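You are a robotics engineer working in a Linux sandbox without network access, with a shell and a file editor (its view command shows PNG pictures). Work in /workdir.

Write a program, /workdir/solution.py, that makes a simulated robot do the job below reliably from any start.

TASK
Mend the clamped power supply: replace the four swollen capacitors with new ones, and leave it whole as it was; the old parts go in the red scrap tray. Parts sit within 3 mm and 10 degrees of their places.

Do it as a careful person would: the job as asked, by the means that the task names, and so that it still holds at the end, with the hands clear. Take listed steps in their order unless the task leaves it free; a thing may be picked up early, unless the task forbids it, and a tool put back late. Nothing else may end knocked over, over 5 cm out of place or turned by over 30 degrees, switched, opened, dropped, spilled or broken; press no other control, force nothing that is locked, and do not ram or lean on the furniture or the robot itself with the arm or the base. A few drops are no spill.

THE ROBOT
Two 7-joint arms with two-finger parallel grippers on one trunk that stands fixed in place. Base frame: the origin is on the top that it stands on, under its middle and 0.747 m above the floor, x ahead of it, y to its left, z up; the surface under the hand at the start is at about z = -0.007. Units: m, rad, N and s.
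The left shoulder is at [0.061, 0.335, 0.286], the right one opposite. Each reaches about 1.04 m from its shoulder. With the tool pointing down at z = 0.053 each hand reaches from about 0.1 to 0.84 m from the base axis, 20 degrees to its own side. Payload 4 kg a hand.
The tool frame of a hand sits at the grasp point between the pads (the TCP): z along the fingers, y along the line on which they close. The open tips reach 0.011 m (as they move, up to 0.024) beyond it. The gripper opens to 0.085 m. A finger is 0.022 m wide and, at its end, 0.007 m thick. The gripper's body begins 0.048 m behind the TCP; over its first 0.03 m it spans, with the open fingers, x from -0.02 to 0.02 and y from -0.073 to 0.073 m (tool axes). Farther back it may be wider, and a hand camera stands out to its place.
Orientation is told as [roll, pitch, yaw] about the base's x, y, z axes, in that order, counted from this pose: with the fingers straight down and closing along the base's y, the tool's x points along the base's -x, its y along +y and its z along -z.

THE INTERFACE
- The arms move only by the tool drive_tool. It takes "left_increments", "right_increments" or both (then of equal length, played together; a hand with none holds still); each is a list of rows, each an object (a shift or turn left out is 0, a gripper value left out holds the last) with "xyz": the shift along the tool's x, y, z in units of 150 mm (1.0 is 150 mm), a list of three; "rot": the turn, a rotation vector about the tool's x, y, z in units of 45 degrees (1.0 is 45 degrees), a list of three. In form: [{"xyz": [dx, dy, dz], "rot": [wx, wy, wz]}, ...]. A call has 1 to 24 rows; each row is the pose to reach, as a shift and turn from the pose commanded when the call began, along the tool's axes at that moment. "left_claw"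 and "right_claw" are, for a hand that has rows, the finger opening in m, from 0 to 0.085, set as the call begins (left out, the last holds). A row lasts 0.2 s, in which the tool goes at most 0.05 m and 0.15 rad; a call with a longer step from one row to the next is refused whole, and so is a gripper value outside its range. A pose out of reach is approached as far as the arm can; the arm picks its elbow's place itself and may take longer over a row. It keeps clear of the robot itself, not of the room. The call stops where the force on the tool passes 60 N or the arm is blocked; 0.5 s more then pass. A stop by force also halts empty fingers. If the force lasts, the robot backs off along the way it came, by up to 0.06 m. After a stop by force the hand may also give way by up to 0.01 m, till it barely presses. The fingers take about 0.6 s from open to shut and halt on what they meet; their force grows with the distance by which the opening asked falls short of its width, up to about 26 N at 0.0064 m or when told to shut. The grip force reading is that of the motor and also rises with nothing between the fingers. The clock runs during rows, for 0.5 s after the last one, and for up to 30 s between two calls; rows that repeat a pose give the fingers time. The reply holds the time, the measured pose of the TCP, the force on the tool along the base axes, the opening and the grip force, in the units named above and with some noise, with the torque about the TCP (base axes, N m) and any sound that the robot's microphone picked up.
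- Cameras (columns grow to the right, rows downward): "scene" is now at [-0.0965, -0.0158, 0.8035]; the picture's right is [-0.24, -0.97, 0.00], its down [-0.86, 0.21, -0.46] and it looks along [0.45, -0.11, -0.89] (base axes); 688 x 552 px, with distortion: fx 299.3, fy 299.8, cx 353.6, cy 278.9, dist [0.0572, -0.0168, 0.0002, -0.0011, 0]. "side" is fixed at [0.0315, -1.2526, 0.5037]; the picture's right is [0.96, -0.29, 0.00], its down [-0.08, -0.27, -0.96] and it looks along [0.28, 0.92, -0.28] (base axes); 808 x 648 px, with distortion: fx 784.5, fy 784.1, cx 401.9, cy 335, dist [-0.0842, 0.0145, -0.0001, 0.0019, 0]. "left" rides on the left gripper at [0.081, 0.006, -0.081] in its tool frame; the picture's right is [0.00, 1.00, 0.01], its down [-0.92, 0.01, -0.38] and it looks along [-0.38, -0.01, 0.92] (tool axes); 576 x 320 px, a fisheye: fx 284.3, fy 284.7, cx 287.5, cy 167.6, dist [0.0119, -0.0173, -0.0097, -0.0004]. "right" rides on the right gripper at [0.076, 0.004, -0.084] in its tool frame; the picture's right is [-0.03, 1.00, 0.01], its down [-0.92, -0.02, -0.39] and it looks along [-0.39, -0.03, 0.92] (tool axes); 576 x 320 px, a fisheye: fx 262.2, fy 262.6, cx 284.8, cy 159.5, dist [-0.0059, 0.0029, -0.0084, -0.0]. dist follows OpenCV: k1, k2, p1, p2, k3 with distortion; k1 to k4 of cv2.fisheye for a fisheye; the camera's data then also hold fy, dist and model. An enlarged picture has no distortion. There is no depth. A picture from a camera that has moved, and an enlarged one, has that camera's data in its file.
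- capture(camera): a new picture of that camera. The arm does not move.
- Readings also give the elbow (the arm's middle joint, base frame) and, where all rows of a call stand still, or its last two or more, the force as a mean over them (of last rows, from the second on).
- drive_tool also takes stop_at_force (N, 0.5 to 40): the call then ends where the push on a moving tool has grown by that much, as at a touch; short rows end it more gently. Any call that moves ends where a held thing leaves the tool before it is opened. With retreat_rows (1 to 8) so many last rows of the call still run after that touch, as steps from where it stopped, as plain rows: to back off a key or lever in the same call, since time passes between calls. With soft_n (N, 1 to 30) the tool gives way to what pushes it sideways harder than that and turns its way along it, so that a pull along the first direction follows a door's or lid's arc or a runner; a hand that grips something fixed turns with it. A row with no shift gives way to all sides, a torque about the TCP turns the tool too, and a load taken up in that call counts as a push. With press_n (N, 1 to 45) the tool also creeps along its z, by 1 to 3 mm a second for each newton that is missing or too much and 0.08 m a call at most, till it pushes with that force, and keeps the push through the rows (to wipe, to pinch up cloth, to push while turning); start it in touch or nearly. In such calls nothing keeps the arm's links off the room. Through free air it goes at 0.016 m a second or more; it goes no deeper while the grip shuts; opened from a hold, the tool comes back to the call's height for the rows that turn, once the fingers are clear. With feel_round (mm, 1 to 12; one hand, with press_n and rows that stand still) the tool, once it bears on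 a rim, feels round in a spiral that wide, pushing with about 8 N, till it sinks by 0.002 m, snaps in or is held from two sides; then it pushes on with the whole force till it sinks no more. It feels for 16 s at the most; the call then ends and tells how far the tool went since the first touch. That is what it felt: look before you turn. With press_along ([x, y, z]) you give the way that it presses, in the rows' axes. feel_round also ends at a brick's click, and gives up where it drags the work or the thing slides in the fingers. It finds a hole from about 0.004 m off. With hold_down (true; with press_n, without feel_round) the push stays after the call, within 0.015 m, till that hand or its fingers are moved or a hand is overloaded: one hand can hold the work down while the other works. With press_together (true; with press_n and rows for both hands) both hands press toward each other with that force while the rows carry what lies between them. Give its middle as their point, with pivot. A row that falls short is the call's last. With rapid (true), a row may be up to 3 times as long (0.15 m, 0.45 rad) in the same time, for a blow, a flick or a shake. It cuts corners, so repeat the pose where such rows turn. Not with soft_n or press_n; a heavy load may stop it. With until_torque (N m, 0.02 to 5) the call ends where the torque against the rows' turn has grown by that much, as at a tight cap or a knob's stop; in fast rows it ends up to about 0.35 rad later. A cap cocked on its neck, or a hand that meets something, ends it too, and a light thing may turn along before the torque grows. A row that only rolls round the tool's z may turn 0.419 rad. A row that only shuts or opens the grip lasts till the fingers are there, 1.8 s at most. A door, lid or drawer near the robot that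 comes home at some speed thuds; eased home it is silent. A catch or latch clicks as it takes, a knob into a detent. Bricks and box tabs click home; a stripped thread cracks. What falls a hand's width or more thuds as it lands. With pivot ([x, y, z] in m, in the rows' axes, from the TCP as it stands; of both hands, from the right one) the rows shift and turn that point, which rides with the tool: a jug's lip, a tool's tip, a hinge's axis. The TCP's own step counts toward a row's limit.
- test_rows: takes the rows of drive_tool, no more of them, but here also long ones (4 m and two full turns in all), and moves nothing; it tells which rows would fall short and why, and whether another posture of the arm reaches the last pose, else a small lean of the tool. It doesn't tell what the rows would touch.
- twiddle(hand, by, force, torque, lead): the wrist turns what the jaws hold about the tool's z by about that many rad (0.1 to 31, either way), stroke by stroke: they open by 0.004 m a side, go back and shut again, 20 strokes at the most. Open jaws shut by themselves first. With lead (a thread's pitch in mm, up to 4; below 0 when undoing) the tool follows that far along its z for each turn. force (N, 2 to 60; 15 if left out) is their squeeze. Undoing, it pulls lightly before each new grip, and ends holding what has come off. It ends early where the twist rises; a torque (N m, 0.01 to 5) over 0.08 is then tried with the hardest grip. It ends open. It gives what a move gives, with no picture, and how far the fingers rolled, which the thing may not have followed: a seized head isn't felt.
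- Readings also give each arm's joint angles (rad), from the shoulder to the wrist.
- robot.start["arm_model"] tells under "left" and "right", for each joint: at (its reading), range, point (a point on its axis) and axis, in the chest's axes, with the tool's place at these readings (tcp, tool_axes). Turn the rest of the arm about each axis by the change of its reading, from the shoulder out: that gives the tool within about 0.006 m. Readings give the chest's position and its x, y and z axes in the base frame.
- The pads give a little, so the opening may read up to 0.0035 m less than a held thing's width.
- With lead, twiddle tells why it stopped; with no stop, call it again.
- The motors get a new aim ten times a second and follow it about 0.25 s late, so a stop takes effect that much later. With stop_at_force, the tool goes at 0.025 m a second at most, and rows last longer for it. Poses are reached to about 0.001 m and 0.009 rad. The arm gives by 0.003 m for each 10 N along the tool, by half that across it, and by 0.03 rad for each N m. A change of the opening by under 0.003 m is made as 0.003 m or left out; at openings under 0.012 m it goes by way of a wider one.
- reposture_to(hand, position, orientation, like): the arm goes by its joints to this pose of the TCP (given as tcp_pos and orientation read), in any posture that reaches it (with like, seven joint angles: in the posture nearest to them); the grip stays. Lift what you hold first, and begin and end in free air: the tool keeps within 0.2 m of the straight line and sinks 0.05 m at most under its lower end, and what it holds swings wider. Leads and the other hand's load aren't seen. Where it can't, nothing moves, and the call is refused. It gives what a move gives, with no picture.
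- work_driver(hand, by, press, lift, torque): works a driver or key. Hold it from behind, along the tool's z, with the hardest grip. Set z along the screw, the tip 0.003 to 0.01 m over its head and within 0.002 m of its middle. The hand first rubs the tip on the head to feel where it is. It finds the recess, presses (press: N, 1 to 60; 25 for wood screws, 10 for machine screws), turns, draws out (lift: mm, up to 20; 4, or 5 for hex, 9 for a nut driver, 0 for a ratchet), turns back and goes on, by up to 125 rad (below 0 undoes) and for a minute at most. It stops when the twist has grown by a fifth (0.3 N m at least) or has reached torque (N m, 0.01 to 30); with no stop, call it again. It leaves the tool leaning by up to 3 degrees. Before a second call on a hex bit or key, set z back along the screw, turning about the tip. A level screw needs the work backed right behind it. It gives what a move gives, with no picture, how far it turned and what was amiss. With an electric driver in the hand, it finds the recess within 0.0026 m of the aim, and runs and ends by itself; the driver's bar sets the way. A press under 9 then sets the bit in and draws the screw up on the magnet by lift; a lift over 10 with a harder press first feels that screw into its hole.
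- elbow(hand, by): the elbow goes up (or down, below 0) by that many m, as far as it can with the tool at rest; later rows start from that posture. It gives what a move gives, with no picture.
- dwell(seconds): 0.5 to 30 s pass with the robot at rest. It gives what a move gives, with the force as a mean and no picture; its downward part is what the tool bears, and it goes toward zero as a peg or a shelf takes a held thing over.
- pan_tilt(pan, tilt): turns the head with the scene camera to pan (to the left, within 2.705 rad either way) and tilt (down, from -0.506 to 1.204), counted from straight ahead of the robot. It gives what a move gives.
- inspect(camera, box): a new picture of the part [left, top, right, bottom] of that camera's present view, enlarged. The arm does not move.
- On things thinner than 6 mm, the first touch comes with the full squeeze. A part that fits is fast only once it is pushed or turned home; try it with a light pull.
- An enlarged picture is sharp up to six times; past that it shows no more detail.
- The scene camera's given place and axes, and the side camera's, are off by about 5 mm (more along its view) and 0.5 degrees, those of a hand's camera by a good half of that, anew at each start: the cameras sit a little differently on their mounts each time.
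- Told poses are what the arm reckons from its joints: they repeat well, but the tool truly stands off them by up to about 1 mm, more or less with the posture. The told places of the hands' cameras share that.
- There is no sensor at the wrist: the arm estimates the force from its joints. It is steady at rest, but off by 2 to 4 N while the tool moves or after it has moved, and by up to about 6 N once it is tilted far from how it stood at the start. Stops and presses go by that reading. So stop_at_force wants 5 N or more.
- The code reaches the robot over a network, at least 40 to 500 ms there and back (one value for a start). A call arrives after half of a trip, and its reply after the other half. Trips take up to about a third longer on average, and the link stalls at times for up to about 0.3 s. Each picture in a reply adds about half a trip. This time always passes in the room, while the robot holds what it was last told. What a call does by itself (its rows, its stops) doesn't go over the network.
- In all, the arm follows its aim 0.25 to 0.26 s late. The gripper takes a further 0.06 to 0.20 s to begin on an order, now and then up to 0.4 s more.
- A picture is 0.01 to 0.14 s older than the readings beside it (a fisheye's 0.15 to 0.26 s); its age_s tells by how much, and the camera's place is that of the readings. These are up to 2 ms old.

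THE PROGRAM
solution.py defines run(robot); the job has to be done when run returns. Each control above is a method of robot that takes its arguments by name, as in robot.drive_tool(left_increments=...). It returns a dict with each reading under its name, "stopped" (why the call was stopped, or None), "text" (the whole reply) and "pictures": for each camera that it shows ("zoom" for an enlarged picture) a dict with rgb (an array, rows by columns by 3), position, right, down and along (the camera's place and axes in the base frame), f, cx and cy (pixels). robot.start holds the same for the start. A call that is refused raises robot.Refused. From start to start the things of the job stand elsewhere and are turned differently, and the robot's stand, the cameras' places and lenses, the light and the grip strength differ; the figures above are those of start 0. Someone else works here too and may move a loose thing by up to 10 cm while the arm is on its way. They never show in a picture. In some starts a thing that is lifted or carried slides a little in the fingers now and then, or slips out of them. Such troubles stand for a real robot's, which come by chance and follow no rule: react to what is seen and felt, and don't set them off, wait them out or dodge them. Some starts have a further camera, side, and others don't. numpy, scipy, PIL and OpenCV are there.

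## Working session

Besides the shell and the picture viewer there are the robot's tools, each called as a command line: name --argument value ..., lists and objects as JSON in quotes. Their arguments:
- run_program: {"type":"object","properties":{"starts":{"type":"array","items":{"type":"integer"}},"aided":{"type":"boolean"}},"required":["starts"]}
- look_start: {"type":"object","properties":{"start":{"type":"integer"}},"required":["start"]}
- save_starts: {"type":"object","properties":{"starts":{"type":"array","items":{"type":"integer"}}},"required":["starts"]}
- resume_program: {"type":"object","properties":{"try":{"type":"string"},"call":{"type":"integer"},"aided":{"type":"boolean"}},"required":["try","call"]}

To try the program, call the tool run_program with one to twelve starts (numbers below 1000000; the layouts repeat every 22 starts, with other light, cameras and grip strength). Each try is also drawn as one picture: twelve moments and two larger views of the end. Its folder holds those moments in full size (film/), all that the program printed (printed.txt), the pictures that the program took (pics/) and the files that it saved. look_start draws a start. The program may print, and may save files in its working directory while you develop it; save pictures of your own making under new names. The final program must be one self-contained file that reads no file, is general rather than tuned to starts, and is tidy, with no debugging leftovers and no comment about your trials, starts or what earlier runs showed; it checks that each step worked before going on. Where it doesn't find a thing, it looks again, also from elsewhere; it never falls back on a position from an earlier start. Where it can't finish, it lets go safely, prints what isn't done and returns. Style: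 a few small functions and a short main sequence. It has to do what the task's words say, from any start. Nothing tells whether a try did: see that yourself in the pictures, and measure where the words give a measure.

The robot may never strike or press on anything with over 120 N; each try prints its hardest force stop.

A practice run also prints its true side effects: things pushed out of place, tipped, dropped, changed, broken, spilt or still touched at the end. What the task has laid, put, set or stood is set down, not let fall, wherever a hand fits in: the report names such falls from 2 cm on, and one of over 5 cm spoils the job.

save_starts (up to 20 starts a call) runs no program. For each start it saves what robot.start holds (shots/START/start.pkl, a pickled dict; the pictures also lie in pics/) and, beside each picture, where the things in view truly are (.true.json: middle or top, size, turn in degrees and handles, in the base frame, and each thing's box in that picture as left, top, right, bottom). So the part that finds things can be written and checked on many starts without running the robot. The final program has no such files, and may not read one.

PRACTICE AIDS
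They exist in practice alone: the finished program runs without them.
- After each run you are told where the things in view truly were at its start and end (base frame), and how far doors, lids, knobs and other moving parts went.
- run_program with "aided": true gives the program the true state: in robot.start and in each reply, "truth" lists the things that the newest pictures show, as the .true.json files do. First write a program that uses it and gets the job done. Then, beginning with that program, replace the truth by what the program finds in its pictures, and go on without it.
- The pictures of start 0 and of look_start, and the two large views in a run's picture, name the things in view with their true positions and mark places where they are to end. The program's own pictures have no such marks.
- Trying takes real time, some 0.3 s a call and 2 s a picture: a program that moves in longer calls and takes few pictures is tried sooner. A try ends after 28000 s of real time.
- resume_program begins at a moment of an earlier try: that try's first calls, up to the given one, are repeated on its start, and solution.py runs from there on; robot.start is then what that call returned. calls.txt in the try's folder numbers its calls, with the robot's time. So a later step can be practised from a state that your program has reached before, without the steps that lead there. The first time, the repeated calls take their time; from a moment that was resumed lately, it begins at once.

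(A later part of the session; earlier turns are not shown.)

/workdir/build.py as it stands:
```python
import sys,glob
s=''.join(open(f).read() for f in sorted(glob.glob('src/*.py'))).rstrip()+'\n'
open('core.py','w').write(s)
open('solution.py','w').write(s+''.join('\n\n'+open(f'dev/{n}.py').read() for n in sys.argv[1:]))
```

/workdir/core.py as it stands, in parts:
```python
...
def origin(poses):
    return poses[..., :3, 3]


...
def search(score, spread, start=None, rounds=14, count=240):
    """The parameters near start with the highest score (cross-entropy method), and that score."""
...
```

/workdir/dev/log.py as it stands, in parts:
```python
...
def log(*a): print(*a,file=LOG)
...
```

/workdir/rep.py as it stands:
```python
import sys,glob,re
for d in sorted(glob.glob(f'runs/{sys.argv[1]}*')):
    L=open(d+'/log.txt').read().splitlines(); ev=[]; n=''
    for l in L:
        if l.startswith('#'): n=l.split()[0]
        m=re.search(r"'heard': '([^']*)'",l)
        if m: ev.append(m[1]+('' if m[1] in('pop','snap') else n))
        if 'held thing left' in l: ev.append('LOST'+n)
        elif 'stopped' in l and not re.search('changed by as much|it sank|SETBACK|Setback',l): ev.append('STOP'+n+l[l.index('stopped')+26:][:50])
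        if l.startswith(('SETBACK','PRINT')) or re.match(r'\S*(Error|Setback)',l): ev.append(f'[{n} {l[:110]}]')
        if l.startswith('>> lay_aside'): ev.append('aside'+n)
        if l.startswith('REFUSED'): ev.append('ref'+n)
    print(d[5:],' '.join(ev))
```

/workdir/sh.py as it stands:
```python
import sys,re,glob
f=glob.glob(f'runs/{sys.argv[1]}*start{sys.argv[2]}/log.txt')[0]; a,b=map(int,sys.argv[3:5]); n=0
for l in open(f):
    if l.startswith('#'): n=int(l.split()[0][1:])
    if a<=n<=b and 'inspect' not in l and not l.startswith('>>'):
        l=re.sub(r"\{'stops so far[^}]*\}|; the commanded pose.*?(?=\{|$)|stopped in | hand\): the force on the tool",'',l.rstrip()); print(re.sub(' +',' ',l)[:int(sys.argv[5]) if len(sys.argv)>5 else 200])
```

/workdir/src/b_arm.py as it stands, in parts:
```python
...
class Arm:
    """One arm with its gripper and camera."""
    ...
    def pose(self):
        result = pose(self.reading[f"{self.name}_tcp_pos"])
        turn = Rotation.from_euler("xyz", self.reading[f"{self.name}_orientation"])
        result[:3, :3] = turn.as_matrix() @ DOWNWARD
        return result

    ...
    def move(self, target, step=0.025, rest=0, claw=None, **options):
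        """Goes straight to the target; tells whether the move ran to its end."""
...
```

run_program --starts '[70,71,73,74,75,76,78,80,81,83,87,167]'

```text
start 70: the program ran to its end; ended at 882 s after 430 calls; force stops 0; side effects: none; picture: runs/029_start70/film.png
truly, at the start (base frame, m): new capacitor middle [0.431, -0.14, 0.018], turned -22.0 degrees; new capacitor middle [0.152, -0.184, 0.018], turned 175.0 degrees; new capacitor middle [0.353, -0.418, 0.002], turned -104.0 degrees; new capacitor middle [0.253, -0.027, 0.015], turned 43.0 degrees; swollen capacitor middle [0.28, -0.118, 0.046], turned -94.0 degrees; swollen capacitor middle [0.337, -0.122, 0.046], turned -94.0 degrees; swollen capacitor middle [0.232, -0.221, 0.043], turned -94.0 degrees; swollen capacitor middle [0.284, -0.224, 0.043], turned -94.0 degrees; red scrap tray top [0.341, 0.174, 0.01], turned 95.0 degrees; capacitor leaflet middle [0.58, -0.096, 0.133], turned -94.0 degrees; blue job board middle [0.422, -0.034, 0.006], turned -94.0 degrees; red scrap tray middle [0.341, 0.174, 0.024], turned 95.0 degrees; clamped power supply middle [0.288, -0.163, 0.029], turned -94.0 degrees
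truly, at the end (base frame, m): new capacitor middle [0.338, -0.122, 0.044], turned -94.0 degrees; new capacitor middle [0.28, -0.118, 0.044], turned -94.0 degrees; new capacitor middle [0.233, -0.221, 0.042], turned -94.0 degrees; new capacitor middle [0.284, -0.225, 0.042], turned -94.0 degrees; swollen capacitor middle [0.316, 0.152, 0.022], turned -32.0 degrees; swollen capacitor middle [0.356, 0.195, 0.022], turned -36.0 degrees; swollen capacitor middle [0.365, 0.152, 0.019], turned -31.0 degrees; swollen capacitor middle [0.312, 0.188, 0.019], turned -33.0 degrees; red scrap tray top [0.341, 0.174, 0.01], turned 95.0 degrees

start 71: the program ran to its end; ended at 791 s after 415 calls; force stops 0; side effects: none; picture: runs/029_start71/film.png
truly, at the start (base frame, m): new capacitor middle [0.197, 0.116, 0.016], turned -120.0 degrees; new capacitor middle [0.467, -0.142, 0.016], turned -136.0 degrees; new capacitor middle [0.176, 0.01, 0.013], turned 28.0 degrees; new capacitor middle [0.331, 0.132, 0.013], turned -101.0 degrees; swollen capacitor middle [0.452, 0.01, 0.044], turned -177.0 degrees; swollen capacitor middle [0.455, -0.048, 0.044], turned -177.0 degrees; swollen capacitor middle [0.343, 0.044, 0.042], turned -177.0 degrees; swollen capacitor middle [0.346, -0.008, 0.042], turned -177.0 degrees; red scrap tray top [0.774, 0.009, 0.008], turned -157.0 degrees; capacitor leaflet middle [0.505, -0.283, 0.13], turned -177.0 degrees; blue job board middle [0.546, -0.118, 0.004], turned -177.0 degrees; clamped power supply middle [0.408, -0.005, 0.027], turned -177.0 degrees
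truly, at the end (base frame, m): new capacitor middle [0.452, 0.009, 0.042], turned -177.0 degrees; new capacitor middle [0.455, -0.048, 0.044], turned -177.0 degrees; new capacitor middle [0.343, 0.044, 0.04], turned -177.0 degrees; new capacitor middle [0.346, -0.008, 0.04], turned -177.0 degrees; swollen capacitor middle [0.758, -0.016, 0.02], turned -161.0 degrees; swollen capacitor middle [0.752, 0.037, 0.02], turned -171.0 degrees; swollen capacitor middle [0.796, -0.025, 0.017], turned 19.0 degrees; swollen capacitor middle [0.793, 0.016, 0.017], turned 19.0 degrees; red scrap tray top [0.774, 0.009, 0.008], turned -157.0 degrees

start 73: the program ran to its end; ended at 630 s after 358 calls; force stops 0; side effects: none; picture: runs/029_start73/film.png
truly, at the start (base frame, m): new capacitor middle [0.405, -0.155, 0.015], turned 10.0 degrees; new capacitor middle [0.364, 0.144, 0.015], turned -86.0 degrees; new capacitor middle [0.365, -0.154, 0.011], turned -62.0 degrees; new capacitor middle [0.289, 0.209, -0.001], turned 94.0 degrees; swollen capacitor middle [0.432, 0.014, 0.042], turned -169.0 degrees; swollen capacitor middle [0.443, -0.042, 0.042], turned -169.0 degrees; swollen capacitor middle [0.321, 0.032, 0.04], turned -169.0 degrees; swollen capacitor middle [0.331, -0.018, 0.04], turned -169.0 degrees; red scrap tray top [0.75, 0.017, 0.006], turned -5.0 degrees; capacitor leaflet middle [0.521, -0.274, 0.133], turned -175.0 degrees; clamped power supply middle [0.391, -0.006, 0.026], turned -169.0 degrees; blue job board middle [0.556, -0.109, 0.002], turned -175.0 degrees; red scrap tray middle [0.75, 0.017, 0.019], turned -5.0 degrees
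truly, at the end (base frame, m): new capacitor middle [0.432, 0.014, 0.041], turned -169.0 degrees; new capacitor middle [0.443, -0.042, 0.04], turned -169.0 degrees; new capacitor middle [0.321, 0.032, 0.039], turned -169.0 degrees; new capacitor middle [0.331, -0.018, 0.038], turned -169.0 degrees; swollen capacitor middle [0.728, 0.002, 0.018], turned 4.0 degrees; swollen capacitor middle [0.761, 0.045, 0.018], turned 162.0 degrees; swollen capacitor middle [0.726, 0.066, 0.015], turned -170.0 degrees; swollen capacitor middle [0.773, -0.005, 0.015], turned -5.0 degrees; red scrap tray top [0.751, 0.017, 0.006], turned -5.0 degrees

start 74: the program ran to its end; ended at 950 s after 423 calls; force stops 0; side effects: none; picture: runs/029_start74/film.png
truly, at the start (base frame, m): new capacitor middle [0.14, 0.016, 0.009], turned -108.0 degrees; new capacitor middle [0.172, 0.174, 0.009], turned -58.0 degrees; new capacitor middle [0.253, -0.18, 0.017], turned -63.0 degrees; new capacitor middle [0.378, -0.168, 0.017], turned 21.0 degrees; swollen capacitor middle [0.432, -0.003, 0.046], turned 178.0 degrees; swollen capacitor middle [0.431, -0.057, 0.046], turned 178.0 degrees; swollen capacitor middle [0.334, 0.037, 0.044], turned 178.0 degrees; swollen capacitor middle [0.333, -0.011, 0.044], turned 178.0 degrees; red scrap tray top [0.705, -0.035, 0.013], turned -84.0 degrees; capacitor leaflet middle [0.488, -0.289, 0.136], turned -179.0 degrees; blue job board middle [0.531, -0.136, 0.008], turned -179.0 degrees; clamped power supply middle [0.39, -0.013, 0.031], turned 178.0 degrees; red scrap tray middle [0.705, -0.035, 0.026], turned -84.0 degrees
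truly, at the end (base frame, m): new capacitor middle [0.433, -0.003, 0.045], turned 178.0 degrees; new capacitor middle [0.431, -0.057, 0.044], turned 178.0 degrees; new capacitor middle [0.334, 0.037, 0.042], turned 178.0 degrees; new capacitor middle [0.333, -0.011, 0.042], turned 178.0 degrees; swollen capacitor middle [0.679, -0.056, 0.024], turned -1.0 degrees; swollen capacitor middle [0.709, -0.016, 0.024], turned -174.0 degrees; swollen capacitor middle [0.749, -0.054, 0.021], turned -4.0 degrees; swollen capacitor middle [0.665, -0.011, 0.021], turned 5.0 degrees; red scrap tray top [0.705, -0.035, 0.013], turned -84.0 degrees

start 75: the program ran to its end; ended at 818 s after 426 calls; force stops 0; side effects: none; picture: runs/029_start75/film.png
truly, at the start (base frame, m): new capacitor middle [0.168, 0.14, 0.011], turned -17.0 degrees; new capacitor middle [0.239, 0.15, 0.011], turned 72.0 degrees; new capacitor middle [0.342, -0.136, 0.019], turned 155.0 degrees; new capacitor middle [0.118, 0.085, 0.007], turned -142.0 degrees; swollen capacitor middle [0.413, 0.001, 0.048], turned -177.0 degrees; swollen capacitor middle [0.416, -0.053, 0.048], turned -177.0 degrees; swollen capacitor middle [0.311, 0.033, 0.046], turned -177.0 degrees; swollen capacitor middle [0.313, -0.016, 0.046], turned -177.0 degrees; red scrap tray top [0.687, -0.022, 0.014], turned 86.0 degrees; capacitor leaflet middle [0.469, -0.278, 0.142], turned -177.0 degrees; blue job board middle [0.508, -0.123, 0.01], turned -177.0 degrees; clamped power supply middle [0.371, -0.013, 0.033], turned -177.0 degrees; red scrap tray middle [0.687, -0.022, 0.029], turned 86.0 degrees
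truly, at the end (base frame, m): new capacitor middle [0.413, 0.0, 0.046], turned -177.0 degrees; new capacitor middle [0.416, -0.054, 0.046], turned -177.0 degrees; new capacitor middle [0.311, 0.033, 0.045], turned -177.0 degrees; new capacitor middle [0.313, -0.015, 0.045], turned -177.0 degrees; swollen capacitor middle [0.655, -0.017, 0.026], turned -173.0 degrees; swollen capacitor middle [0.701, 0.004, 0.026], turned -176.0 degrees; swollen capacitor middle [0.684, -0.058, 0.023], turned -1.0 degrees; swollen capacitor middle [0.715, -0.058, 0.023], turned -5.0 degrees; red scrap tray top [0.687, -0.022, 0.014], turned 86.0 degrees

start 76: the program ran to its end; ended at 752 s after 377 calls; force stops 0; side effects: none; picture: runs/029_start76/film.png
truly, at the start (base frame, m): new capacitor middle [0.237, -0.313, 0.022], turned 167.0 degrees; new capacitor middle [0.511, -0.158, 0.022], turned 109.0 degrees; new capacitor middle [0.222, -0.205, 0.019], turned 171.0 degrees; new capacitor middle [0.256, -0.271, 0.019], turned -17.0 degrees; swollen capacitor middle [0.343, -0.064, 0.049], turned -86.0 degrees; swollen capacitor middle [0.399, -0.06, 0.049], turned -86.0 degrees; swollen capacitor middle [0.312, -0.169, 0.047], turned -86.0 degrees; swollen capacitor middle [0.361, -0.165, 0.047], turned -86.0 degrees; red scrap tray top [0.334, 0.237, 0.014], turned -84.0 degrees; capacitor leaflet middle [0.628, -0.001, 0.136], turned -86.0 degrees; blue job board middle [0.468, 0.036, 0.01], turned -86.0 degrees; clamped power supply middle [0.357, -0.106, 0.033], turned -86.0 degrees; red scrap tray middle [0.334, 0.237, 0.028], turned -84.0 degrees
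truly, at the end (base frame, m): new capacitor middle [0.343, -0.064, 0.047], turned -86.0 degrees; new capacitor middle [0.399, -0.06, 0.047], turned -86.0 degrees; new capacitor middle [0.362, -0.165, 0.046], turned -86.0 degrees; new capacitor middle [0.312, -0.169, 0.046], turned -86.0 degrees; swollen capacitor middle [0.341, 0.213, 0.026], turned 54.0 degrees; swollen capacitor middle [0.368, 0.27, 0.026], turned -118.0 degrees; swollen capacitor middle [0.366, 0.222, 0.023], turned -124.0 degrees; swollen capacitor middle [0.307, 0.253, 0.023], turned 56.0 degrees; red scrap tray top [0.334, 0.237, 0.014], turned -84.0 degrees

start 78: the program ran to its end; ended at 874 s after 441 calls; force stops 0; side effects: none; picture: runs/029_start78/film.png
truly, at the start (base frame, m): new capacitor middle [0.164, -0.271, 0.017], turned -28.0 degrees; new capacitor middle [0.452, -0.182, 0.017], turned -22.0 degrees; new capacitor middle [0.171, -0.355, 0.013], turned 112.0 degrees; new capacitor middle [0.23, -0.387, 0.002], turned -138.0 degrees; swollen capacitor middle [0.294, -0.087, 0.044], turned -92.0 degrees; swollen capacitor middle [0.35, -0.089, 0.044], turned -92.0 degrees; swollen capacitor middle [0.252, -0.189, 0.041], turned -92.0 degrees; swollen capacitor middle [0.302, -0.19, 0.041], turned -92.0 degrees; red scrap tray top [0.339, 0.209, 0.009], turned 84.0 degrees; blue job board middle [0.432, -0.01, 0.005], turned -92.0 degrees; capacitor leaflet middle [0.588, -0.064, 0.129], turned -92.0 degrees; clamped power supply middle [0.304, -0.131, 0.028], turned -92.0 degrees; red scrap tray middle [0.339, 0.209, 0.021], turned 84.0 degrees
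truly, at the end (base frame, m): new capacitor middle [0.294, -0.087, 0.042], turned -92.0 degrees; new capacitor middle [0.35, -0.089, 0.042], turned -92.0 degrees; new capacitor middle [0.302, -0.19, 0.04], turned -92.0 degrees; new capacitor middle [0.252, -0.189, 0.041], turned -92.0 degrees; swollen capacitor middle [0.32, 0.175, 0.021], turned -25.0 degrees; swollen capacitor middle [0.363, 0.181, 0.021], turned 147.0 degrees; swollen capacitor middle [0.307, 0.224, 0.017], turned 151.0 degrees; swollen capacitor middle [0.341, 0.223, 0.017], turned -31.0 degrees; red scrap tray top [0.34, 0.209, 0.009], turned 84.0 degrees

start 80: the program ran to its end; ended at 705 s after 362 calls; force stops 0; side effects: none; picture: runs/029_start80/film.png
truly, at the start (base frame, m): new capacitor middle [0.477, -0.286, 0.015], turned 96.0 degrees; new capacitor middle [0.501, -0.16, 0.015], turned 136.0 degrees; new capacitor middle [0.518, -0.107, 0.011], turned 38.0 degrees; new capacitor middle [0.56, -0.261, 0.011], turned 51.0 degrees; swollen capacitor middle [0.334, -0.038, 0.043], turned -85.0 degrees; swollen capacitor middle [0.391, -0.033, 0.043], turned -85.0 degrees; swollen capacitor middle [0.304, -0.148, 0.04], turned -85.0 degrees; swollen capacitor middle [0.356, -0.143, 0.04], turned -85.0 degrees; red scrap tray top [0.34, 0.292, 0.006], turned 110.0 degrees; capacitor leaflet middle [0.631, 0.046, 0.134], turned -85.0 degrees; blue job board middle [0.464, 0.08, 0.002], turned -85.0 degrees; clamped power supply middle [0.35, -0.082, 0.026], turned -85.0 degrees; red scrap tray middle [0.34, 0.292, 0.019], turned 110.0 degrees
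truly, at the end (base frame, m): new capacitor middle [0.334, -0.038, 0.041], turned -85.0 degrees; new capacitor middle [0.392, -0.033, 0.041], turned -85.0 degrees; new capacitor middle [0.355, -0.143, 0.039], turned -85.0 degrees; new capacitor middle [0.305, -0.148, 0.039], turned -85.0 degrees; swollen capacitor middle [0.332, 0.252, 0.018], turned -142.0 degrees; swollen capacitor middle [0.349, 0.289, 0.018], turned 45.0 degrees; swollen capacitor middle [0.359, 0.251, 0.015], turned 37.0 degrees; swollen capacitor middle [0.313, 0.3, 0.015], turned -134.0 degrees; red scrap tray top [0.34, 0.292, 0.006], turned 110.0 degrees

start 81: the program ran to its end; ended at 775 s after 391 calls; force stops 0; side effects: none; picture: runs/029_start81/film.png
truly, at the start (base frame, m): new capacitor middle [0.201, -0.244, 0.018], turned 106.0 degrees; new capacitor middle [0.213, -0.315, 0.018], turned -117.0 degrees; new capacitor middle [0.312, -0.332, 0.021], turned -96.0 degrees; new capacitor middle [0.487, -0.137, 0.014], turned -23.0 degrees; swollen capacitor middle [0.336, -0.082, 0.045], turned -90.0 degrees; swollen capacitor middle [0.392, -0.082, 0.045], turned -90.0 degrees; swollen capacitor middle [0.298, -0.186, 0.042], turned -90.0 degrees; swollen capacitor middle [0.348, -0.185, 0.042], turned -90.0 degrees; red scrap tray top [0.356, 0.238, 0.01], turned 89.0 degrees; capacitor leaflet middle [0.62, -0.029, 0.13], turned -90.0 degrees; blue job board middle [0.462, 0.018, 0.006], turned -90.0 degrees; clamped power supply middle [0.348, -0.125, 0.029], turned -90.0 degrees; red scrap tray middle [0.356, 0.238, 0.024], turned 89.0 degrees
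truly, at the end (base frame, m): new capacitor middle [0.336, -0.082, 0.043], turned -90.0 degrees; new capacitor middle [0.392, -0.082, 0.043], turned -90.0 degrees; new capacitor middle [0.298, -0.186, 0.041], turned -90.0 degrees; new capacitor middle [0.349, -0.185, 0.041], turned -90.0 degrees; swollen capacitor middle [0.302, 0.214, 0.022], turned 168.0 degrees; swollen capacitor middle [0.377, 0.219, 0.022], turned 165.0 degrees; swollen capacitor middle [0.344, 0.212, 0.018], turned 11.0 degrees; swollen capacitor middle [0.349, 0.25, 0.018], turned -14.0 degrees; red scrap tray top [0.357, 0.238, 0.01], turned 89.0 degrees

start 83: the program ran to its end; ended at 782 s after 411 calls; force stops 0; side effects: none; picture: runs/029_start83/film.png
truly, at the start (base frame, m): new capacitor middle [0.464, -0.211, 0.014], turned 151.0 degrees; new capacitor middle [0.432, -0.395, 0.002], turned -93.0 degrees; new capacitor middle [0.509, -0.411, -0.001], turned -146.0 degrees; new capacitor middle [0.34, -0.396, -0.001], turned 179.0 degrees; swollen capacitor middle [0.32, -0.105, 0.041], turned -93.0 degrees; swollen capacitor middle [0.376, -0.108, 0.041], turned -93.0 degrees; swollen capacitor middle [0.276, -0.207, 0.039], turned -93.0 degrees; swollen capacitor middle [0.326, -0.209, 0.039], turned -93.0 degrees; red scrap tray top [0.368, 0.184, 0.005], turned 80.0 degrees; capacitor leaflet middle [0.613, -0.076, 0.127], turned -93.0 degrees; blue job board middle [0.457, -0.02, 0.002], turned -93.0 degrees; clamped power supply middle [0.329, -0.149, 0.025], turned -93.0 degrees; red scrap tray middle [0.368, 0.184, 0.018], turned 80.0 degrees
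truly, at the end (base frame, m): new capacitor middle [0.376, -0.108, 0.039], turned -93.0 degrees; new capacitor middle [0.32, -0.105, 0.039], turned -93.0 degrees; new capacitor middle [0.327, -0.209, 0.037], turned -93.0 degrees; new capacitor middle [0.276, -0.207, 0.037], turned -93.0 degrees; swollen capacitor middle [0.388, 0.198, 0.018], turned -26.0 degrees; swollen capacitor middle [0.381, 0.146, 0.018], turned 146.0 degrees; swollen capacitor middle [0.348, 0.208, 0.014], turned -26.0 degrees; swollen capacitor middle [0.336, 0.157, 0.014], turned -33.0 degrees; red scrap tray top [0.368, 0.184, 0.005], turned 80.0 degrees

start 87: the program ran to its end; ended at 846 s after 385 calls; force stops 0; side effects: none; picture: runs/029_start87/film.png
truly, at the start (base frame, m): new capacitor middle [0.263, -0.167, 0.017], turned 11.0 degrees; new capacitor middle [0.268, 0.098, 0.017], turned -74.0 degrees; new capacitor middle [0.072, -0.14, 0.002], turned 153.0 degrees; new capacitor middle [0.12, -0.074, 0.002], turned -22.0 degrees; swollen capacitor middle [0.425, -0.026, 0.044], turned 178.0 degrees; swollen capacitor middle [0.423, -0.082, 0.044], turned 178.0 degrees; swollen capacitor middle [0.322, 0.016, 0.042], turned 178.0 degrees; swollen capacitor middle [0.32, -0.035, 0.042], turned 178.0 degrees; red scrap tray top [0.703, -0.052, 0.009], turned 57.0 degrees; capacitor leaflet middle [0.448, -0.327, 0.13], turned 178.0 degrees; clamped power supply middle [0.381, -0.036, 0.028], turned 178.0 degrees; blue job board middle [0.503, -0.17, 0.005], turned 178.0 degrees; red scrap tray middle [0.703, -0.052, 0.022], turned 57.0 degrees
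truly, at the end (base frame, m): new capacitor middle [0.425, -0.026, 0.043], turned 178.0 degrees; new capacitor middle [0.424, -0.082, 0.043], turned 178.0 degrees; new capacitor middle [0.321, -0.034, 0.041], turned 178.0 degrees; new capacitor middle [0.322, 0.017, 0.041], turned 178.0 degrees; swollen capacitor middle [0.727, -0.051, 0.021], turned 113.0 degrees; swollen capacitor middle [0.673, -0.059, 0.021], turned -57.0 degrees; swollen capacitor middle [0.694, -0.02, 0.018], turned 125.0 degrees; swollen capacitor middle [0.716, -0.092, 0.018], turned 116.0 degrees; red scrap tray top [0.703, -0.052, 0.009], turned 57.0 degrees

start 167: the program ran to its end; ended at 958 s after 493 calls; force stops 1, the hardest at 60 N; side effects: none; picture: runs/029_start167/film.png
truly, at the start (base frame, m): new capacitor middle [0.225, -0.383, 0.009], turned -101.0 degrees; new capacitor middle [0.385, -0.37, 0.009], turned 179.0 degrees; new capacitor middle [0.181, -0.151, 0.017], turned 71.0 degrees; new capacitor middle [0.308, -0.291, 0.033], turned 65.0 degrees; swollen capacitor middle [0.307, -0.091, 0.048], turned -86.0 degrees; swollen capacitor middle [0.362, -0.087, 0.048], turned -86.0 degrees; swollen capacitor middle [0.276, -0.196, 0.045], turned -86.0 degrees; swollen capacitor middle [0.326, -0.192, 0.045], turned -86.0 degrees; red scrap tray top [0.312, 0.229, 0.013], turned 99.0 degrees; capacitor leaflet middle [0.592, -0.04, 0.134], turned -90.0 degrees; blue job board middle [0.435, 0.009, 0.009], turned -90.0 degrees; clamped power supply middle [0.321, -0.133, 0.032], turned -86.0 degrees
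truly, at the end (base frame, m): new capacitor middle [0.308, -0.091, 0.046], turned -86.0 degrees; new capacitor middle [0.363, -0.087, 0.046], turned -86.0 degrees; new capacitor middle [0.276, -0.196, 0.044], turned -86.0 degrees; new capacitor middle [0.326, -0.192, 0.044], turned -86.0 degrees; swollen capacitor middle [0.303, 0.202, 0.025], turned -10.0 degrees; swollen capacitor middle [0.342, 0.209, 0.025], turned 168.0 degrees; swollen capacitor middle [0.288, 0.246, 0.021], turned -10.0 degrees; swollen capacitor middle [0.337, 0.247, 0.021], turned 160.0 degrees; red scrap tray top [0.312, 0.229, 0.013], turned 99.0 degrees
```

```bash
cd /workdir && python rep.py 029 | cut -c1-330; for s in 71 78; do echo; grep -B3 -A2 "snap" runs/029_start$s/log.txt | grep -v "^[<>]" | cut -c1-175 | tr -s ' ' | sed -E "s/'press_along': \[[^]]*\]?//"; done
```

```text
029_start167 pop pop pop pop aside#162 snap aside#232 snap STOP#343d): the force on the tool passed its limit at 60 N [#347 SETBACK the capacitor sits askew in the fingers] aside#348 snap aside#429 snap
029_start70 pop pop pop pop snap ref#207 snap ref#259 aside#268 [#288 SETBACK the right hand doesn't hold the capacitor] snap aside#362 ref#401 snap
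029_start71 pop pop pop pop aside#154 snap aside#228 snap snap aside#350 snap
029_start73 pop pop pop pop snap snap snap snap [#349 SETBACK the capacitor's top and stripe are not to be seen]
029_start74 pop pop pop pop snap aside#208 snap snap aside#362 snap
029_start75 pop pop pop pop snap aside#208 snap aside#282 snap [#356 SETBACK the right hand doesn't hold the capacitor] snap
029_start76 pop pop pop pop ref#173 snap snap ref#275 snap aside#311 ref#335 snap
029_start78 pop pop pop pop snap aside#224 snap aside#297 ref#336 ref#336 snap aside#373 snap
029_start80 ref#7 pop pop pop pop ref#178 ref#178 snap snap snap snap
029_start81 pop pop pop pop ref#186 snap snap snap aside#330 snap
029_start83 pop pop pop pop snap aside#219 snap snap aside#348 snap
029_start87 pop pop pop pop ref#126 snap aside#212 snap snap snap

#204 398 drive l [456.3 -46.2 78.5] [ 3 -3 137] F [ 0.4 -0.3 -0.2] w 25.2 q3 -0.04 
#205 400 drive l [456.4 -46.9 75.4] [ 3 -3 137] F [ 0.5 -0.6 1.7] w 25.2 q3 -0.04 {'stop_at_force': 6} stopped in row 8 (left hand): the force on the tool changed by as mu
#206 402 drive l [456.8 -47.1 74. ] [ 3 -3 137] F [-0.4 -0.5 9.1] w 25.2 q3 -0.04 {'press_n': 10, 
#207 414 drive l [457. -47.2 70.6] [ 2 -3 136] F [ 0.2 -0.3 0.2] w 24.9 q3 -0.04 {'press_n': 15, 
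#208 415 drive l [457.1 -47.2 70.6] [ 2 -3 136] F [ 0. -0.4 0. ] w 36.3 q3 -0.04 {'left_claw': 0.0369} 
#209 417 drive l [460.4 -47.1 130.7] [ 2 -3 136] F [-0.4 -0.2 0.7] w 36.3 q3 -0.04 
--
#275 538 drive l [452.3 11.9 79.7] [ 2 0 -134] F [-0.6 -0.4 0.3] w 24.9 q3 0.02 
#276 538 drive l [452.3 11.8 79.8] [ 2 0 -134] F [-0.6 -0.3 0.3] w 24.9 q3 0.02 
#277 542 drive l [452.2 11.2 72. ] [ 2 0 -134] F [-0.3 -0.9 -1.1] w 24.9 q3 0.02 {'stop_at_force': 6} stopped in row 12 (left hand): the force on the tool changed by as
#278 544 drive l [452.3 11. 70.4] [ 2 0 -134] F [-3. 1. 9.3] w 24.9 q3 0.02 {'press_n': 10, 
#279 545 drive l [452.3 11. 70.4] [ 2 0 -134] F [-0.5 -1.1 0.1] w 36.3 q3 0.02 {'left_claw': 0.0369} 
#280 548 drive l [451.6 12.2 125.2] [ 2 0 -134] F [-1.2 -0.5 1.7] w 36.3 q3 0.03 
--
#326 622 drive l [346.8 -7.1 76.6] [ -1 0 -151] F [-1.6 -0.3 2.5] w 18.0 q3 0.01 
#327 625 drive l [347.7 -7.3 72.3] [ -1 0 -151] F [-1.2 -0.8 2.9] w 18.0 q3 0.01 {'stop_at_force': 6} stopped in row 8 (left hand): the force on the tool changed by as 
#328 627 drive l [347.9 -7.5 70.7] [ -1 0 -151] F [-3.2 -0.2 9.4] w 18.0 q3 0.01 {'press_n': 10, 
#329 629 drive l [347.9 -7.7 68.1] [ -1 1 -151] F [-4.2 1.2 15.6] w 18.0 q3 0.01 {'press_n': 16, 
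#330 631 drive l [347.9 -7.8 68.1] [ -1 1 -151] F [-0.7 -0.7 1.6] w 30.3 q3 0.02 {'left_claw': 0.03} 
#331 633 drive l [347.3 -7.5 121. ] [ -1 1 -151] F [-0.5 0.8 -0.7] w 30.3 q3 0.02 
--
#403 767 drive r [343. 41.7 75.5] [ 0 1 -110] F [ 0.5 -1.3 -0.1] w 18.0 q3 -0.04 
#404 770 drive r [343.2 42.5 72.2] [ 0 1 -110] F [-0.5 -0.4 1.3] w 18.0 q3 -0.04 {'stop_at_force': 6} stopped in row 7 (right hand): the force on the tool changed by a
#405 772 drive r [343.3 42.4 69.5] [ 0 1 -110] F [-0.5 0. 8.8] w 18.0 q3 -0.04 {'press_n': 10, 
#406 774 drive r [343.4 42.9 67.7] [ 0 1 -110] F [-2.8 -2. 15.9] w 18.0 q3 -0.04 {'press_n': 16, 
#407 776 drive r [343.5 43. 67.7] [ 0 1 -110] F [-0.5 -0.6 2.9] w 29.7 q3 -0.04 {'right_claw': 0.03} 
#408 778 drive r [343.5 41.4 120.4] [ 0 1 -110] F [-1.3 -0.7 0.1] w 29.7 q3 -0.05 

#200 382 drive l [348.6 -88.7 78.7] [ 1 0 174] F [0.5 0.1 0.1] w 24.0 q3 -0.01 
#201 385 drive l [349.2 -88.6 74.9] [ 1 0 174] F [-0.2 1.3 1.9] w 24.0 q3 -0.01 {'stop_at_force': 6} stopped in row 9 (left hand): the force on the tool changed by as mu
#202 387 drive l [349.6 -88.7 72.9] [ 1 0 174] F [-0.4 2.6 9.4] w 24.0 q3 -0.0 {'press_n': 10, 
#203 389 drive l [349.8 -89. 69.6] [ 0 0 174] F [-2.7 5.5 16.7] w 24.0 q3 -0.0 {'press_n': 16, 
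#204 391 drive l [349.9 -89. 69.6] [ 0 0 174] F [-0.7 1. 0.2] w 36.5 q3 -0.0 {'left_claw': 0.036} 
#205 393 drive l [348.8 -87.6 121.3] [ 1 0 174] F [-0.2 1.5 -1.1] w 36.5 q3 -0.0 
--
#273 522 drive l [297.4 -88.4 80.4] [ 1 1 10] F [-0.4 -1.6 1.4] w 23.7 q3 -0.05 
#274 524 drive l [297.7 -88.5 78.5] [ 1 1 10] F [ 0.1 -0.2 0.9] w 23.7 q3 -0.05 {'stop_at_force': 6} stopped in row 7 (left hand): the force on the tool changed by as much 
#275 526 drive l [297.7 -88.6 78.5] [ 1 1 10] F [-1. 2. 8.8] w 23.7 q3 -0.05 {'press_n': 10, 
#276 531 drive l [295.2 -87.3 72. ] [ 0 1 10] F [-0.1 -1. 1. ] w 23.7 q3 -0.07 {'press_n': 15, 
#277 532 drive l [295.2 -87.3 71.9] [ 0 1 10] F [ 0.3 -0.8 0.4] w 35.2 q3 -0.07 {'left_claw': 0.0357} 
#278 534 drive l [296.3 -87.4 131.8] [ 0 1 10] F [ 0.2 1.6 -1.5] w 35.2 q3 -0.09 
--
#349 685 drive r [ 302.5 -191.2 74.1] [ 0 0 -14] F [ 2.5 -0.5 0.4] w 16.8 q3 -0.05 
#350 687 drive r [ 303.1 -191. 71. ] [ 0 0 -14] F [ 2.1 -0.7 0.9] w 16.8 q3 -0.05 {'stop_at_force': 6} stopped in row 6 (right hand): the force on the tool changed by a
#351 689 drive r [ 303.2 -191. 70.9] [ 0 0 -14] F [ 0.9 -1.2 9.1] w 16.8 q3 -0.05 {'press_n': 10, 
#352 692 drive r [ 301.8 -191.1 65.6] [ 0 0 -14] F [ 3.2 0.8 -0.4] w 16.8 q3 -0.04 {'press_n': 15, 
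#353 694 drive r [ 301.8 -191.1 65.6] [ 0 0 -14] F [ 2.8 0.5 -0.9] w 28.8 q3 -0.04 {'right_claw': 0.0288} 
#354 696 drive r [ 301.4 -191.2 126.5] [ 0 -1 -14] F [ 1.6 -0.4 -1.8] w 28.8 q3 -0.09 
--
#427 834 drive l [ 253. -192.3 72.4] [ 0 1 -95] F [ 0.5 -0.6 0.1] w 17.3 q3 0.04 {'stop_at_force': 6} stopped in row 8 (left hand): the force on the tool changed by as 
#428 836 drive l [ 253. -192.5 72.3] [ 0 1 -95] F [-0.5 2.6 10.2] w 17.3 q3 0.04 {'press_n': 10, 
#429 853 drive l [ 252.1 -192.9 69. ] [ 1 0 -94] F [2.4 0.5 7.9] w 17.3 q3 0.07 {'press_n': 15, 
#430 855 drive l [ 252.2 -192.8 67.3] [ 0 0 -95] F [ 0. 2.8 16. ] w 17.3 q3 0.06 {'press_n': 16, 
#431 857 drive l [ 252.2 -192.7 67.2] [ 0 0 -95] F [-0.4 0.6 1.6] w 29.6 q3 0.06 {'left_claw': 0.0293} 
#432 859 drive l [ 250.7 -191.2 118.8] [ 0 0 -95] F [ 0.4 -0.1 -0.2] w 29.6 q3 0.07 
```

```bash
cd /workdir && grep "^#207 " runs/029_start71/log.txt | cut -c100-600; grep "^#429 " runs/029_start78/log.txt | cut -c100-600; cat > t19.py <<'E'
import re,sys,glob,numpy as np
for d in sorted(glob.glob(f'runs/{sys.argv[1]}_start*')):
    L=open(d+'/log.txt').read().split('\n'); out=[]; seat=None; how=None
    for l in L:
        if l.startswith('<< fit_seat'): seat=np.array(re.search(r'\[([^\]]*)\]',l)[1].split(),float); how=None
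        if 'snap' in l and l.startswith('#'): m=re.search(r"'press_n': (\d+)",l); how=m[1] if m else 'touch'
        if how and l.startswith('<< fit_top'):
            p=np.array(re.search(r'\[([^\]]*)\]',l)[1].split(),float); out.append(f'{l[13]}{how}:{(p-seat)[2]:+.1f}'); how=None
    print(d[5:],*out)
E
python t19.py 029; cat > dev/watch.py <<'E'
def run(robot):
    np.set_printoptions(precision=1,suppress=True,linewidth=200)
    robot.start['pictures']={n:dict(position=[0,0,0],right=[1,0,0],along=[0,0,1]) for n in('left','right')}
    arm=Arm(robot,'left'); arm.claw=0
    for f in (0,8,16,16,22,30):
        if f: arm.move(arm.aim, rest=6, press_n=f, press_along=(-arm.aim[2, :3]).tolist())
        o=robot.capture(camera='left')
        print(f,arm.reading.get('heard'),origin(arm.pose)*1e3,arm.reading['left_wrist_force'],[np.array(t['centre'])*1e3 for t in o['truth'] if t['name'].startswith('new') and 'centre' in t and t['centre'][2]>0.035][:1])
E
python build.py watch
```

```text
5, 'press_along': [0.05097789437503237, -0.05390358216444226, 0.9972440313759363], 'feel_round': 2.5} stopped in row 7 (left hand): it sank and bears again, or is held from two sides; the commanded pose is now the measured one {'the left tool went since the first touch': [0.0005, -0.0002, -0.0034], 'heard': 'snap'}
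, 'press_along': [-0.015999317342071412, 0.0019997426722988838, 0.9998700029873041], 'feel_round': 2.5}  {'the left tool went since the first touch': [-0.001, -0.0005, -0.0032]}
029_start167 l15:+1.3 l16:+0.3 s15:+0.9 s10:-0.1
029_start70 l15:+0.4 l15:+1.1 s10:-0.5 s15:-1.2
029_start71 l15:+1.1 l10:+1.0 s16:+0.7 s16:+1.0
029_start73 l10:-0.7 l15:-0.7 s15:+0.9 s15:+0.4
029_start74 l16:-0.5 l15:+0.8 s16:+0.1 s16:-1.7
029_start75 l15:+0.4 l15:-0.4 s15:+0.4 s15:+0.2
029_start76 l16:-0.4 l10:+0.6 s15:+1.8 s10:-0.2
029_start78 l16:-1.2 l15:+0.6 s15:+0.7 s16:+1.4
029_start80 l10:+0.1 l15:+0.8 s15:+0.7 s16:+0.0
029_start81 l16:-0.5 l10:+0.9 s16:-0.2 s15:+1.9
029_start83 l15:+0.5 l10:+0.6 s10:-0.4 s15:+0.6
029_start87 l10:+0.8 l10:-0.9 s15:-0.1 s30:+1.3
```

resume_program --try "029_start71" --call 207 --aided true

```text
start 71: the program ran to its end; ended at 426 s after 11 calls; force stops 0; side effects: pb new2 is still touched; picture: runs/030_start71/film.png
truly, at the start (base frame, m): new capacitor middle [0.197, 0.116, 0.016], turned -120.0 degrees; new capacitor middle [0.467, -0.142, 0.016], turned -136.0 degrees; new capacitor middle [0.176, 0.01, 0.013], turned 28.0 degrees; new capacitor middle [0.331, 0.132, 0.013], turned -101.0 degrees; swollen capacitor middle [0.452, 0.01, 0.044], turned -177.0 degrees; swollen capacitor middle [0.455, -0.048, 0.044], turned -177.0 degrees; swollen capacitor middle [0.343, 0.044, 0.042], turned -177.0 degrees; swollen capacitor middle [0.346, -0.008, 0.042], turned -177.0 degrees; red scrap tray top [0.774, 0.009, 0.008], turned -157.0 degrees; capacitor leaflet middle [0.505, -0.283, 0.13], turned -177.0 degrees; blue job board middle [0.546, -0.118, 0.004], turned -177.0 degrees; clamped power supply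 middle [0.408, -0.005, 0.027], turned -177.0 degrees
truly, at the end (base frame, m): new capacitor middle [0.196, 0.114, 0.016], turned -106.0 degrees; new capacitor middle [0.456, -0.049, 0.043], turned -177.0 degrees; new capacitor middle [0.176, 0.01, 0.013], turned 18.0 degrees; new capacitor middle [0.331, 0.131, 0.013], turned -97.0 degrees; swollen capacitor middle [0.758, -0.016, 0.02], turned -161.0 degrees; swollen capacitor middle [0.752, 0.037, 0.02], turned -171.0 degrees; swollen capacitor middle [0.796, -0.025, 0.017], turned 19.0 degrees; swollen capacitor middle [0.793, 0.016, 0.017], turned 19.0 degrees; red scrap tray top [0.774, 0.008, 0.008], turned -157.0 degrees; clamped power supply middle [0.408, -0.005, 0.027], turned -177.0 degrees; blue job board middle [0.547, -0.118, 0.004], turned -177.0 degrees; capacitor leaflet middle [0.505, -0.283, 0.13], turned -177.0 degrees; red scrap tray middle [0.774, 0.008, 0.022], turned -157.0 degrees
0 snap [456.9 -47.2  70.5] [0.2, -0.3, 0.2] [array([456., -48.,  44.])]
8 None [457.  -47.2  70.4] [-1.6, 1.4, 7.2] [array([456., -48.,  44.])]
16 None [457.1 -47.4  69.8] [-3.8, 3.4, 14.6] [array([456., -49.,  43.])]
16 None [457.1 -47.5  69.8] [-4.2, 3.9, 16.1] [array([456., -49.,  43.])]
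22 None [457.1 -47.9  68.6] [-5.5, 4.1, 20.8] [array([456., -49.,  43.])]
30 None [458.7 -49.9  57.7] [-3.1, 3.4, 24.5] [array([456., -49.,  43.])]
```

```bash
cd /workdir && python sh.py 029 167 327 349 190 | grep -v inspect | sed -E "s/'press_along': \[[^]]*\]?//"; echo; python sh.py 029 73 346 358 150 | grep -v inspect | grep -v "^#"; echo; grep -B7 "'press_n': 30" runs/029_start87/log.txt | tr -s ' ' | sed -E "s/'press_along': \[[^]]*\]?//" | cut -c1-220
```

```text
#327 634 repos l [ 325.8 -192.9 129.8] [ 0 0 -110] F [-0.4 1.6 -1.4] w 17.6 q3 0.02
#328 636 drive l [ 352.3 -207.5 130. ] [ 0 0 -110] F [ 1. 1.5 -1.2] w 17.6 q3 0.03
#330 638 drive l [ 296.6 -187.1 129.8] [ 0 0 -110] F [ 0.1 2. -2. ] w 17.6 q3 0.03
<< fit_seat ([ 325.8 -192.2 33. ] z[ 0 0 100] x[-100 -7 0], 0.761)
#332 640 drive l [ 326. -192.2 104.3] [ 0 0 -110] F [ 1.9 -0.1 -1.5] w 17.6 q3 0.03
<< fit_top (<small [ 323.8 -191.1 61.8] z[ 9 -3 100] x[-100 1 9]>, 1.271)
#334 643 drive l [ 324.6 -192.2 87.1] [ 5 0 -105] F [ 1. 0.8 -0.5] w 17.6 q3 0.1
<< fit_top (<small [ 326.5 -192.1 44.9] z[ 0 0 100] x[-100 -7 0]>, 1.274)
#336 644 drive l [ 324.7 -192.2 84.4] [ 5 0 -105] F [ 0.9 0.6 -0.9] w 17.6 q3 0.1
#337 646 drive l [ 323.6 -192. 84.4] [ 5 0 -105] F [ 0. 0.3 -0.1] w 17.6 q3 0.1
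#338 648 drive l [ 324.1 -192.2 81.5] [ 5 0 -105] F [0.4 0.3 1.3] w 17.6 q3 0.1 {'stop_at_force': 6} row 7 (left changed by as much as was asked
#339 650 drive l [ 323.9 -192.7 81.5] [ 5 0 -105] F [-1.2 3.2 9. ] w 17.6 q3 0.1 {'press_n': 10, }
#340 667 drive l [ 324.3 -193.1 77.9] [ 5 0 -104] F [-2.7 1.3 5. ] w 17.6 q3 0.12 {'press_n': 15, , 'feel_round
#341 669 drive l [ 323.4 -194.7 77.3] [ 5 -1 -103] F [-5.5 2.6 15.9] w 17.6 q3 0.12 {'press_n': 16, }
#342 671 drive l [ 322.1 -198.6 71.3] [ 5 -1 -103] F [-5.6 -2.8 19.8] w 17.3 q3 0.12 {'press_n': 22, }
#343 673 drive l [ 322.8 -197.8 59.8] [ 5 -1 -103] F [0.9 0.7 0.9] w 17.3 q3 0.13 {'press_n': 30, } row 6 (left 
#344 674 drive l [ 321.8 -197.1 70.5] [ 5 -1 -103] F [ 1.8 1. -1.7] w 17.3 q3 0.13
#345 676 drive l [ 321.1 -197. 78.9] [ 5 -1 -103] F [0.5 0.5 0. ] w 17.3 q3 0.13
#346 677 drive l [ 323.5 -192. 108.5] [ 5 0 -105] F [ 1. 1.9 -1.1] w 17.3 q3 0.13
<< fit_top (<small [ 322.8 -202.7 67.1] z[ 0 -6 100] x[-85 52 3]>, 0.517)
SETBACK the capacitor sits askew in the fingers
#348 679 drive l [ 320.5 -190.3 148.7] [ 5 0 -105] F [-0.1 2.5 -0.6] w 17.3 q3 0.13
#349 681 repos l [ 340.7 -110.8 136.9] [ 6 13 -103] F [ 0.5 1.7 -1.3] w 17.3 q3 0.03

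<< fit_top (<small [322.5 31.8 28.4] z[ -3 -3 100] x[-21 98 2]>, 1.166)
<< find_stripe (<small [322.5 31.8 28.4] z[ -3 -3 100] x[-21 98 2]>, 0.08928496)
SETBACK the capacitor's top and stripe are not to be seen
<< fit_top (<small [321.8 31.1 28.9] z[ -1 -1 100] x[-20 98 0]>, 1.314)
<< find_stripe (<small [321.8 31.1 28.9] z[ -1 -1 100] x[-20 98 0]>, 0.8093105)
END

#368 801 drive r [320.6 16.3 75.4] [ 1 -1 118] F [-1.3 -1. -0.5] w 17.2 q3 0.0 
#369 802 drive r [321. 16.3 75.4] [ 1 -1 118] F [-0.2 -0.7 -0.7] w 17.2 q3 0.0 
#370 804 drive r [321.1 17.1 73.3] [ 1 -1 118] F [-0.3 -1. 0.4] w 17.2 q3 0.0 {'stop_at_force': 6} stopped in row 5 (right hand): the force on the tool changed by as much as was asked; the commanded pose now lies on the 
#371 806 drive r [321.2 17.2 73.2] [ 1 -1 118] F [-2.2 -3.5 10.6] w 17.2 q3 0.0 {'press_n': 10, } 
#372 817 drive r [320.6 17.7 67.6] [ 0 -2 118] F [-0.8 -0.2 0.8] w 17.2 q3 0.0 {'press_n': 15, , 'feel_round': 2.5} stopped in row 7 (right hand): it sank and bears again, or is held from two sides; the commanded pose is
#373 820 drive r [320.6 17.7 67.6] [ 0 -2 118] F [-3.1 -3.6 15.7] w 17.2 q3 0.0 {'press_n': 16, } 
#374 822 drive r [320.7 17.7 67.5] [ 0 -2 118] F [-4. -5.4 21.8] w 17.2 q3 0.0 {'press_n': 22, } 
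#375 824 drive r [320.8 17. 59.1] [ 0 -2 118] F [-2.4 -8.1 26.4] w 17.2 q3 0.0 {'press_n': 30, } {'heard': 'snap'}
```

```bash
cd /workdir && cat > t20.py <<'E'
import re,sys,glob,collections
C=collections.Counter()
for d in sorted(glob.glob('runs/02[2459]_start*')+glob.glob('runs/0[3-9]?_start*')):
    try: L=open(d+'/log.txt').read().split('\n')
    except: continue
    seq=None
    for l in L:
        if l.startswith('>> press_home'): seq=[]
        if seq is None: continue
        if l.startswith('#') and ('press_n' in l or 'stop_at_force' in l):
            z=float(re.search(r'\[([^\]]*)\]',l)[1].split()[2]); m=re.search(r"'press_n': (\d+)",l); seq.append((m[1] if m else 't',z,l.split()[0]))
        if l.startswith(('<< press_home','SETBACK')):
            k='-'.join(a for a,*_ in seq); C[k]+=1
            if k not in('t','t-10','t-10-16','t-10-15'): print(d[5:],seq[0][2],' '.join(f'{a}:{z-seq[0][1]:.1f}' for a,z,_ in seq))
            seq=None
print(C)
E
python t20.py
cat > dev/watch.py <<'E'
def run(robot):
    np.set_printoptions(precision=1,suppress=True,linewidth=200)
    robot.start['pictures']={n:dict(position=[0,0,0],right=[1,0,0],along=[0,0,1]) for n in('left','right')}
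    h='left' if robot.start['left_tcp_pos'][2]<.2 else 'right'
    arm=Arm(robot,h); arm.claw=0
    def show(t):
        o=robot.capture(camera=h)
        print(t,arm.reading.get('heard'),origin(arm.pose)*1e3,arm.reading[h+'_wrist_force'],[(np.array(t['centre'])*1e3,t.get('turn_deg',t.get('turn'))) for t in o['truth'] if t['name'].startswith('new') and 'centre' in t and norm((t['centre']-origin(arm.pose))[:2])<0.02][:1])
    show('start')
    for amp in (0.04,0.08):
        rows=[{'rot':[0,0,a*amp/(np.pi/4)]} for a in (.5,1,1,0,-1,-1,0,1,1,0,-1,-1,0,0)]
        arm.reading=robot.drive_tool(**{h+'_increments':rows},press_n=15,press_along=(-arm.pose[2,:3]).tolist()); arm.aim=arm.pose
        show(amp)
        if 'snap' in arm.reading.get('heard',''): break
E
python build.py watch
```

```text
022_start24 #256 t:0.0 10:0.0 15:-5.0 16:-5.0 22:-5.3 30:-7.4
022_start41 #429 t:0.0 10:-1.0 15:-6.2 16:-6.3 22:-12.9
025_start63 #395 t:0.0 10:0.0 15:-3.2 16:-3.5 22:-8.7
029_start167 #338 t:0.0 10:0.0 15:-3.6 16:-4.2 22:-10.2 30:-21.7
029_start74 #312 t:0.0 10:-0.4 15:-2.6 t:-3.3 10:-4.8 16:-7.9
029_start78 #427 t:0.0 10:-0.1 15:-3.4 16:-5.1
029_start81 #306 t:0.0 10:-0.2 15:-2.7 16:-7.5
029_start87 #370 t:0.0 10:-0.1 15:-5.7 16:-5.7 22:-5.8 30:-14.2
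Counter({'t-10-15': 95, 't-10': 31, 't-10-16': 20, 't-10-15-16-22-30': 3, 't': 2, 't-10-15-16-22': 2, 't-10-15-16': 2, 't-10-15-t-10-16': 1})
```

resume_program --try "029_start167" --call 341 --aided true

```text
start 167: the program ran to its end; ended at 677 s after 5 calls; force stops 0; side effects: pb new4 is still touched; picture: runs/031_start167/film.png
truly, at the start (base frame, m): new capacitor middle [0.225, -0.383, 0.009], turned -101.0 degrees; new capacitor middle [0.385, -0.37, 0.009], turned 179.0 degrees; new capacitor middle [0.181, -0.151, 0.017], turned 71.0 degrees; new capacitor middle [0.308, -0.291, 0.033], turned 65.0 degrees; swollen capacitor middle [0.307, -0.091, 0.048], turned -86.0 degrees; swollen capacitor middle [0.362, -0.087, 0.048], turned -86.0 degrees; swollen capacitor middle [0.276, -0.196, 0.045], turned -86.0 degrees; swollen capacitor middle [0.326, -0.192, 0.045], turned -86.0 degrees; red scrap tray top [0.312, 0.229, 0.013], turned 99.0 degrees; capacitor leaflet middle [0.592, -0.04, 0.134], turned -90.0 degrees; blue job board middle [0.435, 0.009, 0.009], turned -90.0 degrees; clamped power supply middle [0.321, -0.133, 0.032], turned -86.0 degrees
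truly, at the end (base frame, m): new capacitor middle [0.308, -0.091, 0.046], turned -86.0 degrees; new capacitor middle [0.363, -0.087, 0.046], turned -86.0 degrees; new capacitor middle [0.182, -0.15, 0.017], turned 70.0 degrees; new capacitor middle [0.325, -0.196, 0.049], turned -87.0 degrees; swollen capacitor middle [0.303, 0.202, 0.025], turned -10.0 degrees; swollen capacitor middle [0.342, 0.209, 0.025], turned 168.0 degrees; swollen capacitor middle [0.288, 0.246, 0.021], turned -10.0 degrees; swollen capacitor middle [0.337, 0.247, 0.021], turned 160.0 degrees; red scrap tray top [0.312, 0.229, 0.013], turned 99.0 degrees; clamped power supply middle [0.322, -0.133, 0.032], turned -86.0 degrees; blue job board middle [0.435, 0.009, 0.009], turned -90.0 degrees; capacitor leaflet middle [0.592, -0.04, 0.134], turned -90.0 degrees; red scrap tray middle [0.312, 0.229, 0.025], turned 99.0 degrees
start None [ 323.3 -194.7   77.2] [-5.5, 2.6, 15.9] [(array([ 325., -194.,   49.]), None)]
0.04 None [ 322.7 -196.5   75.8] [-6.1, 1.9, 14.0] [(array([ 325., -195.,   49.]), None)]
0.08 None [ 322.6 -197.1   74.9] [-5.8, -1.5, 13.5] [(array([ 325., -196.,   49.]), None)]
```

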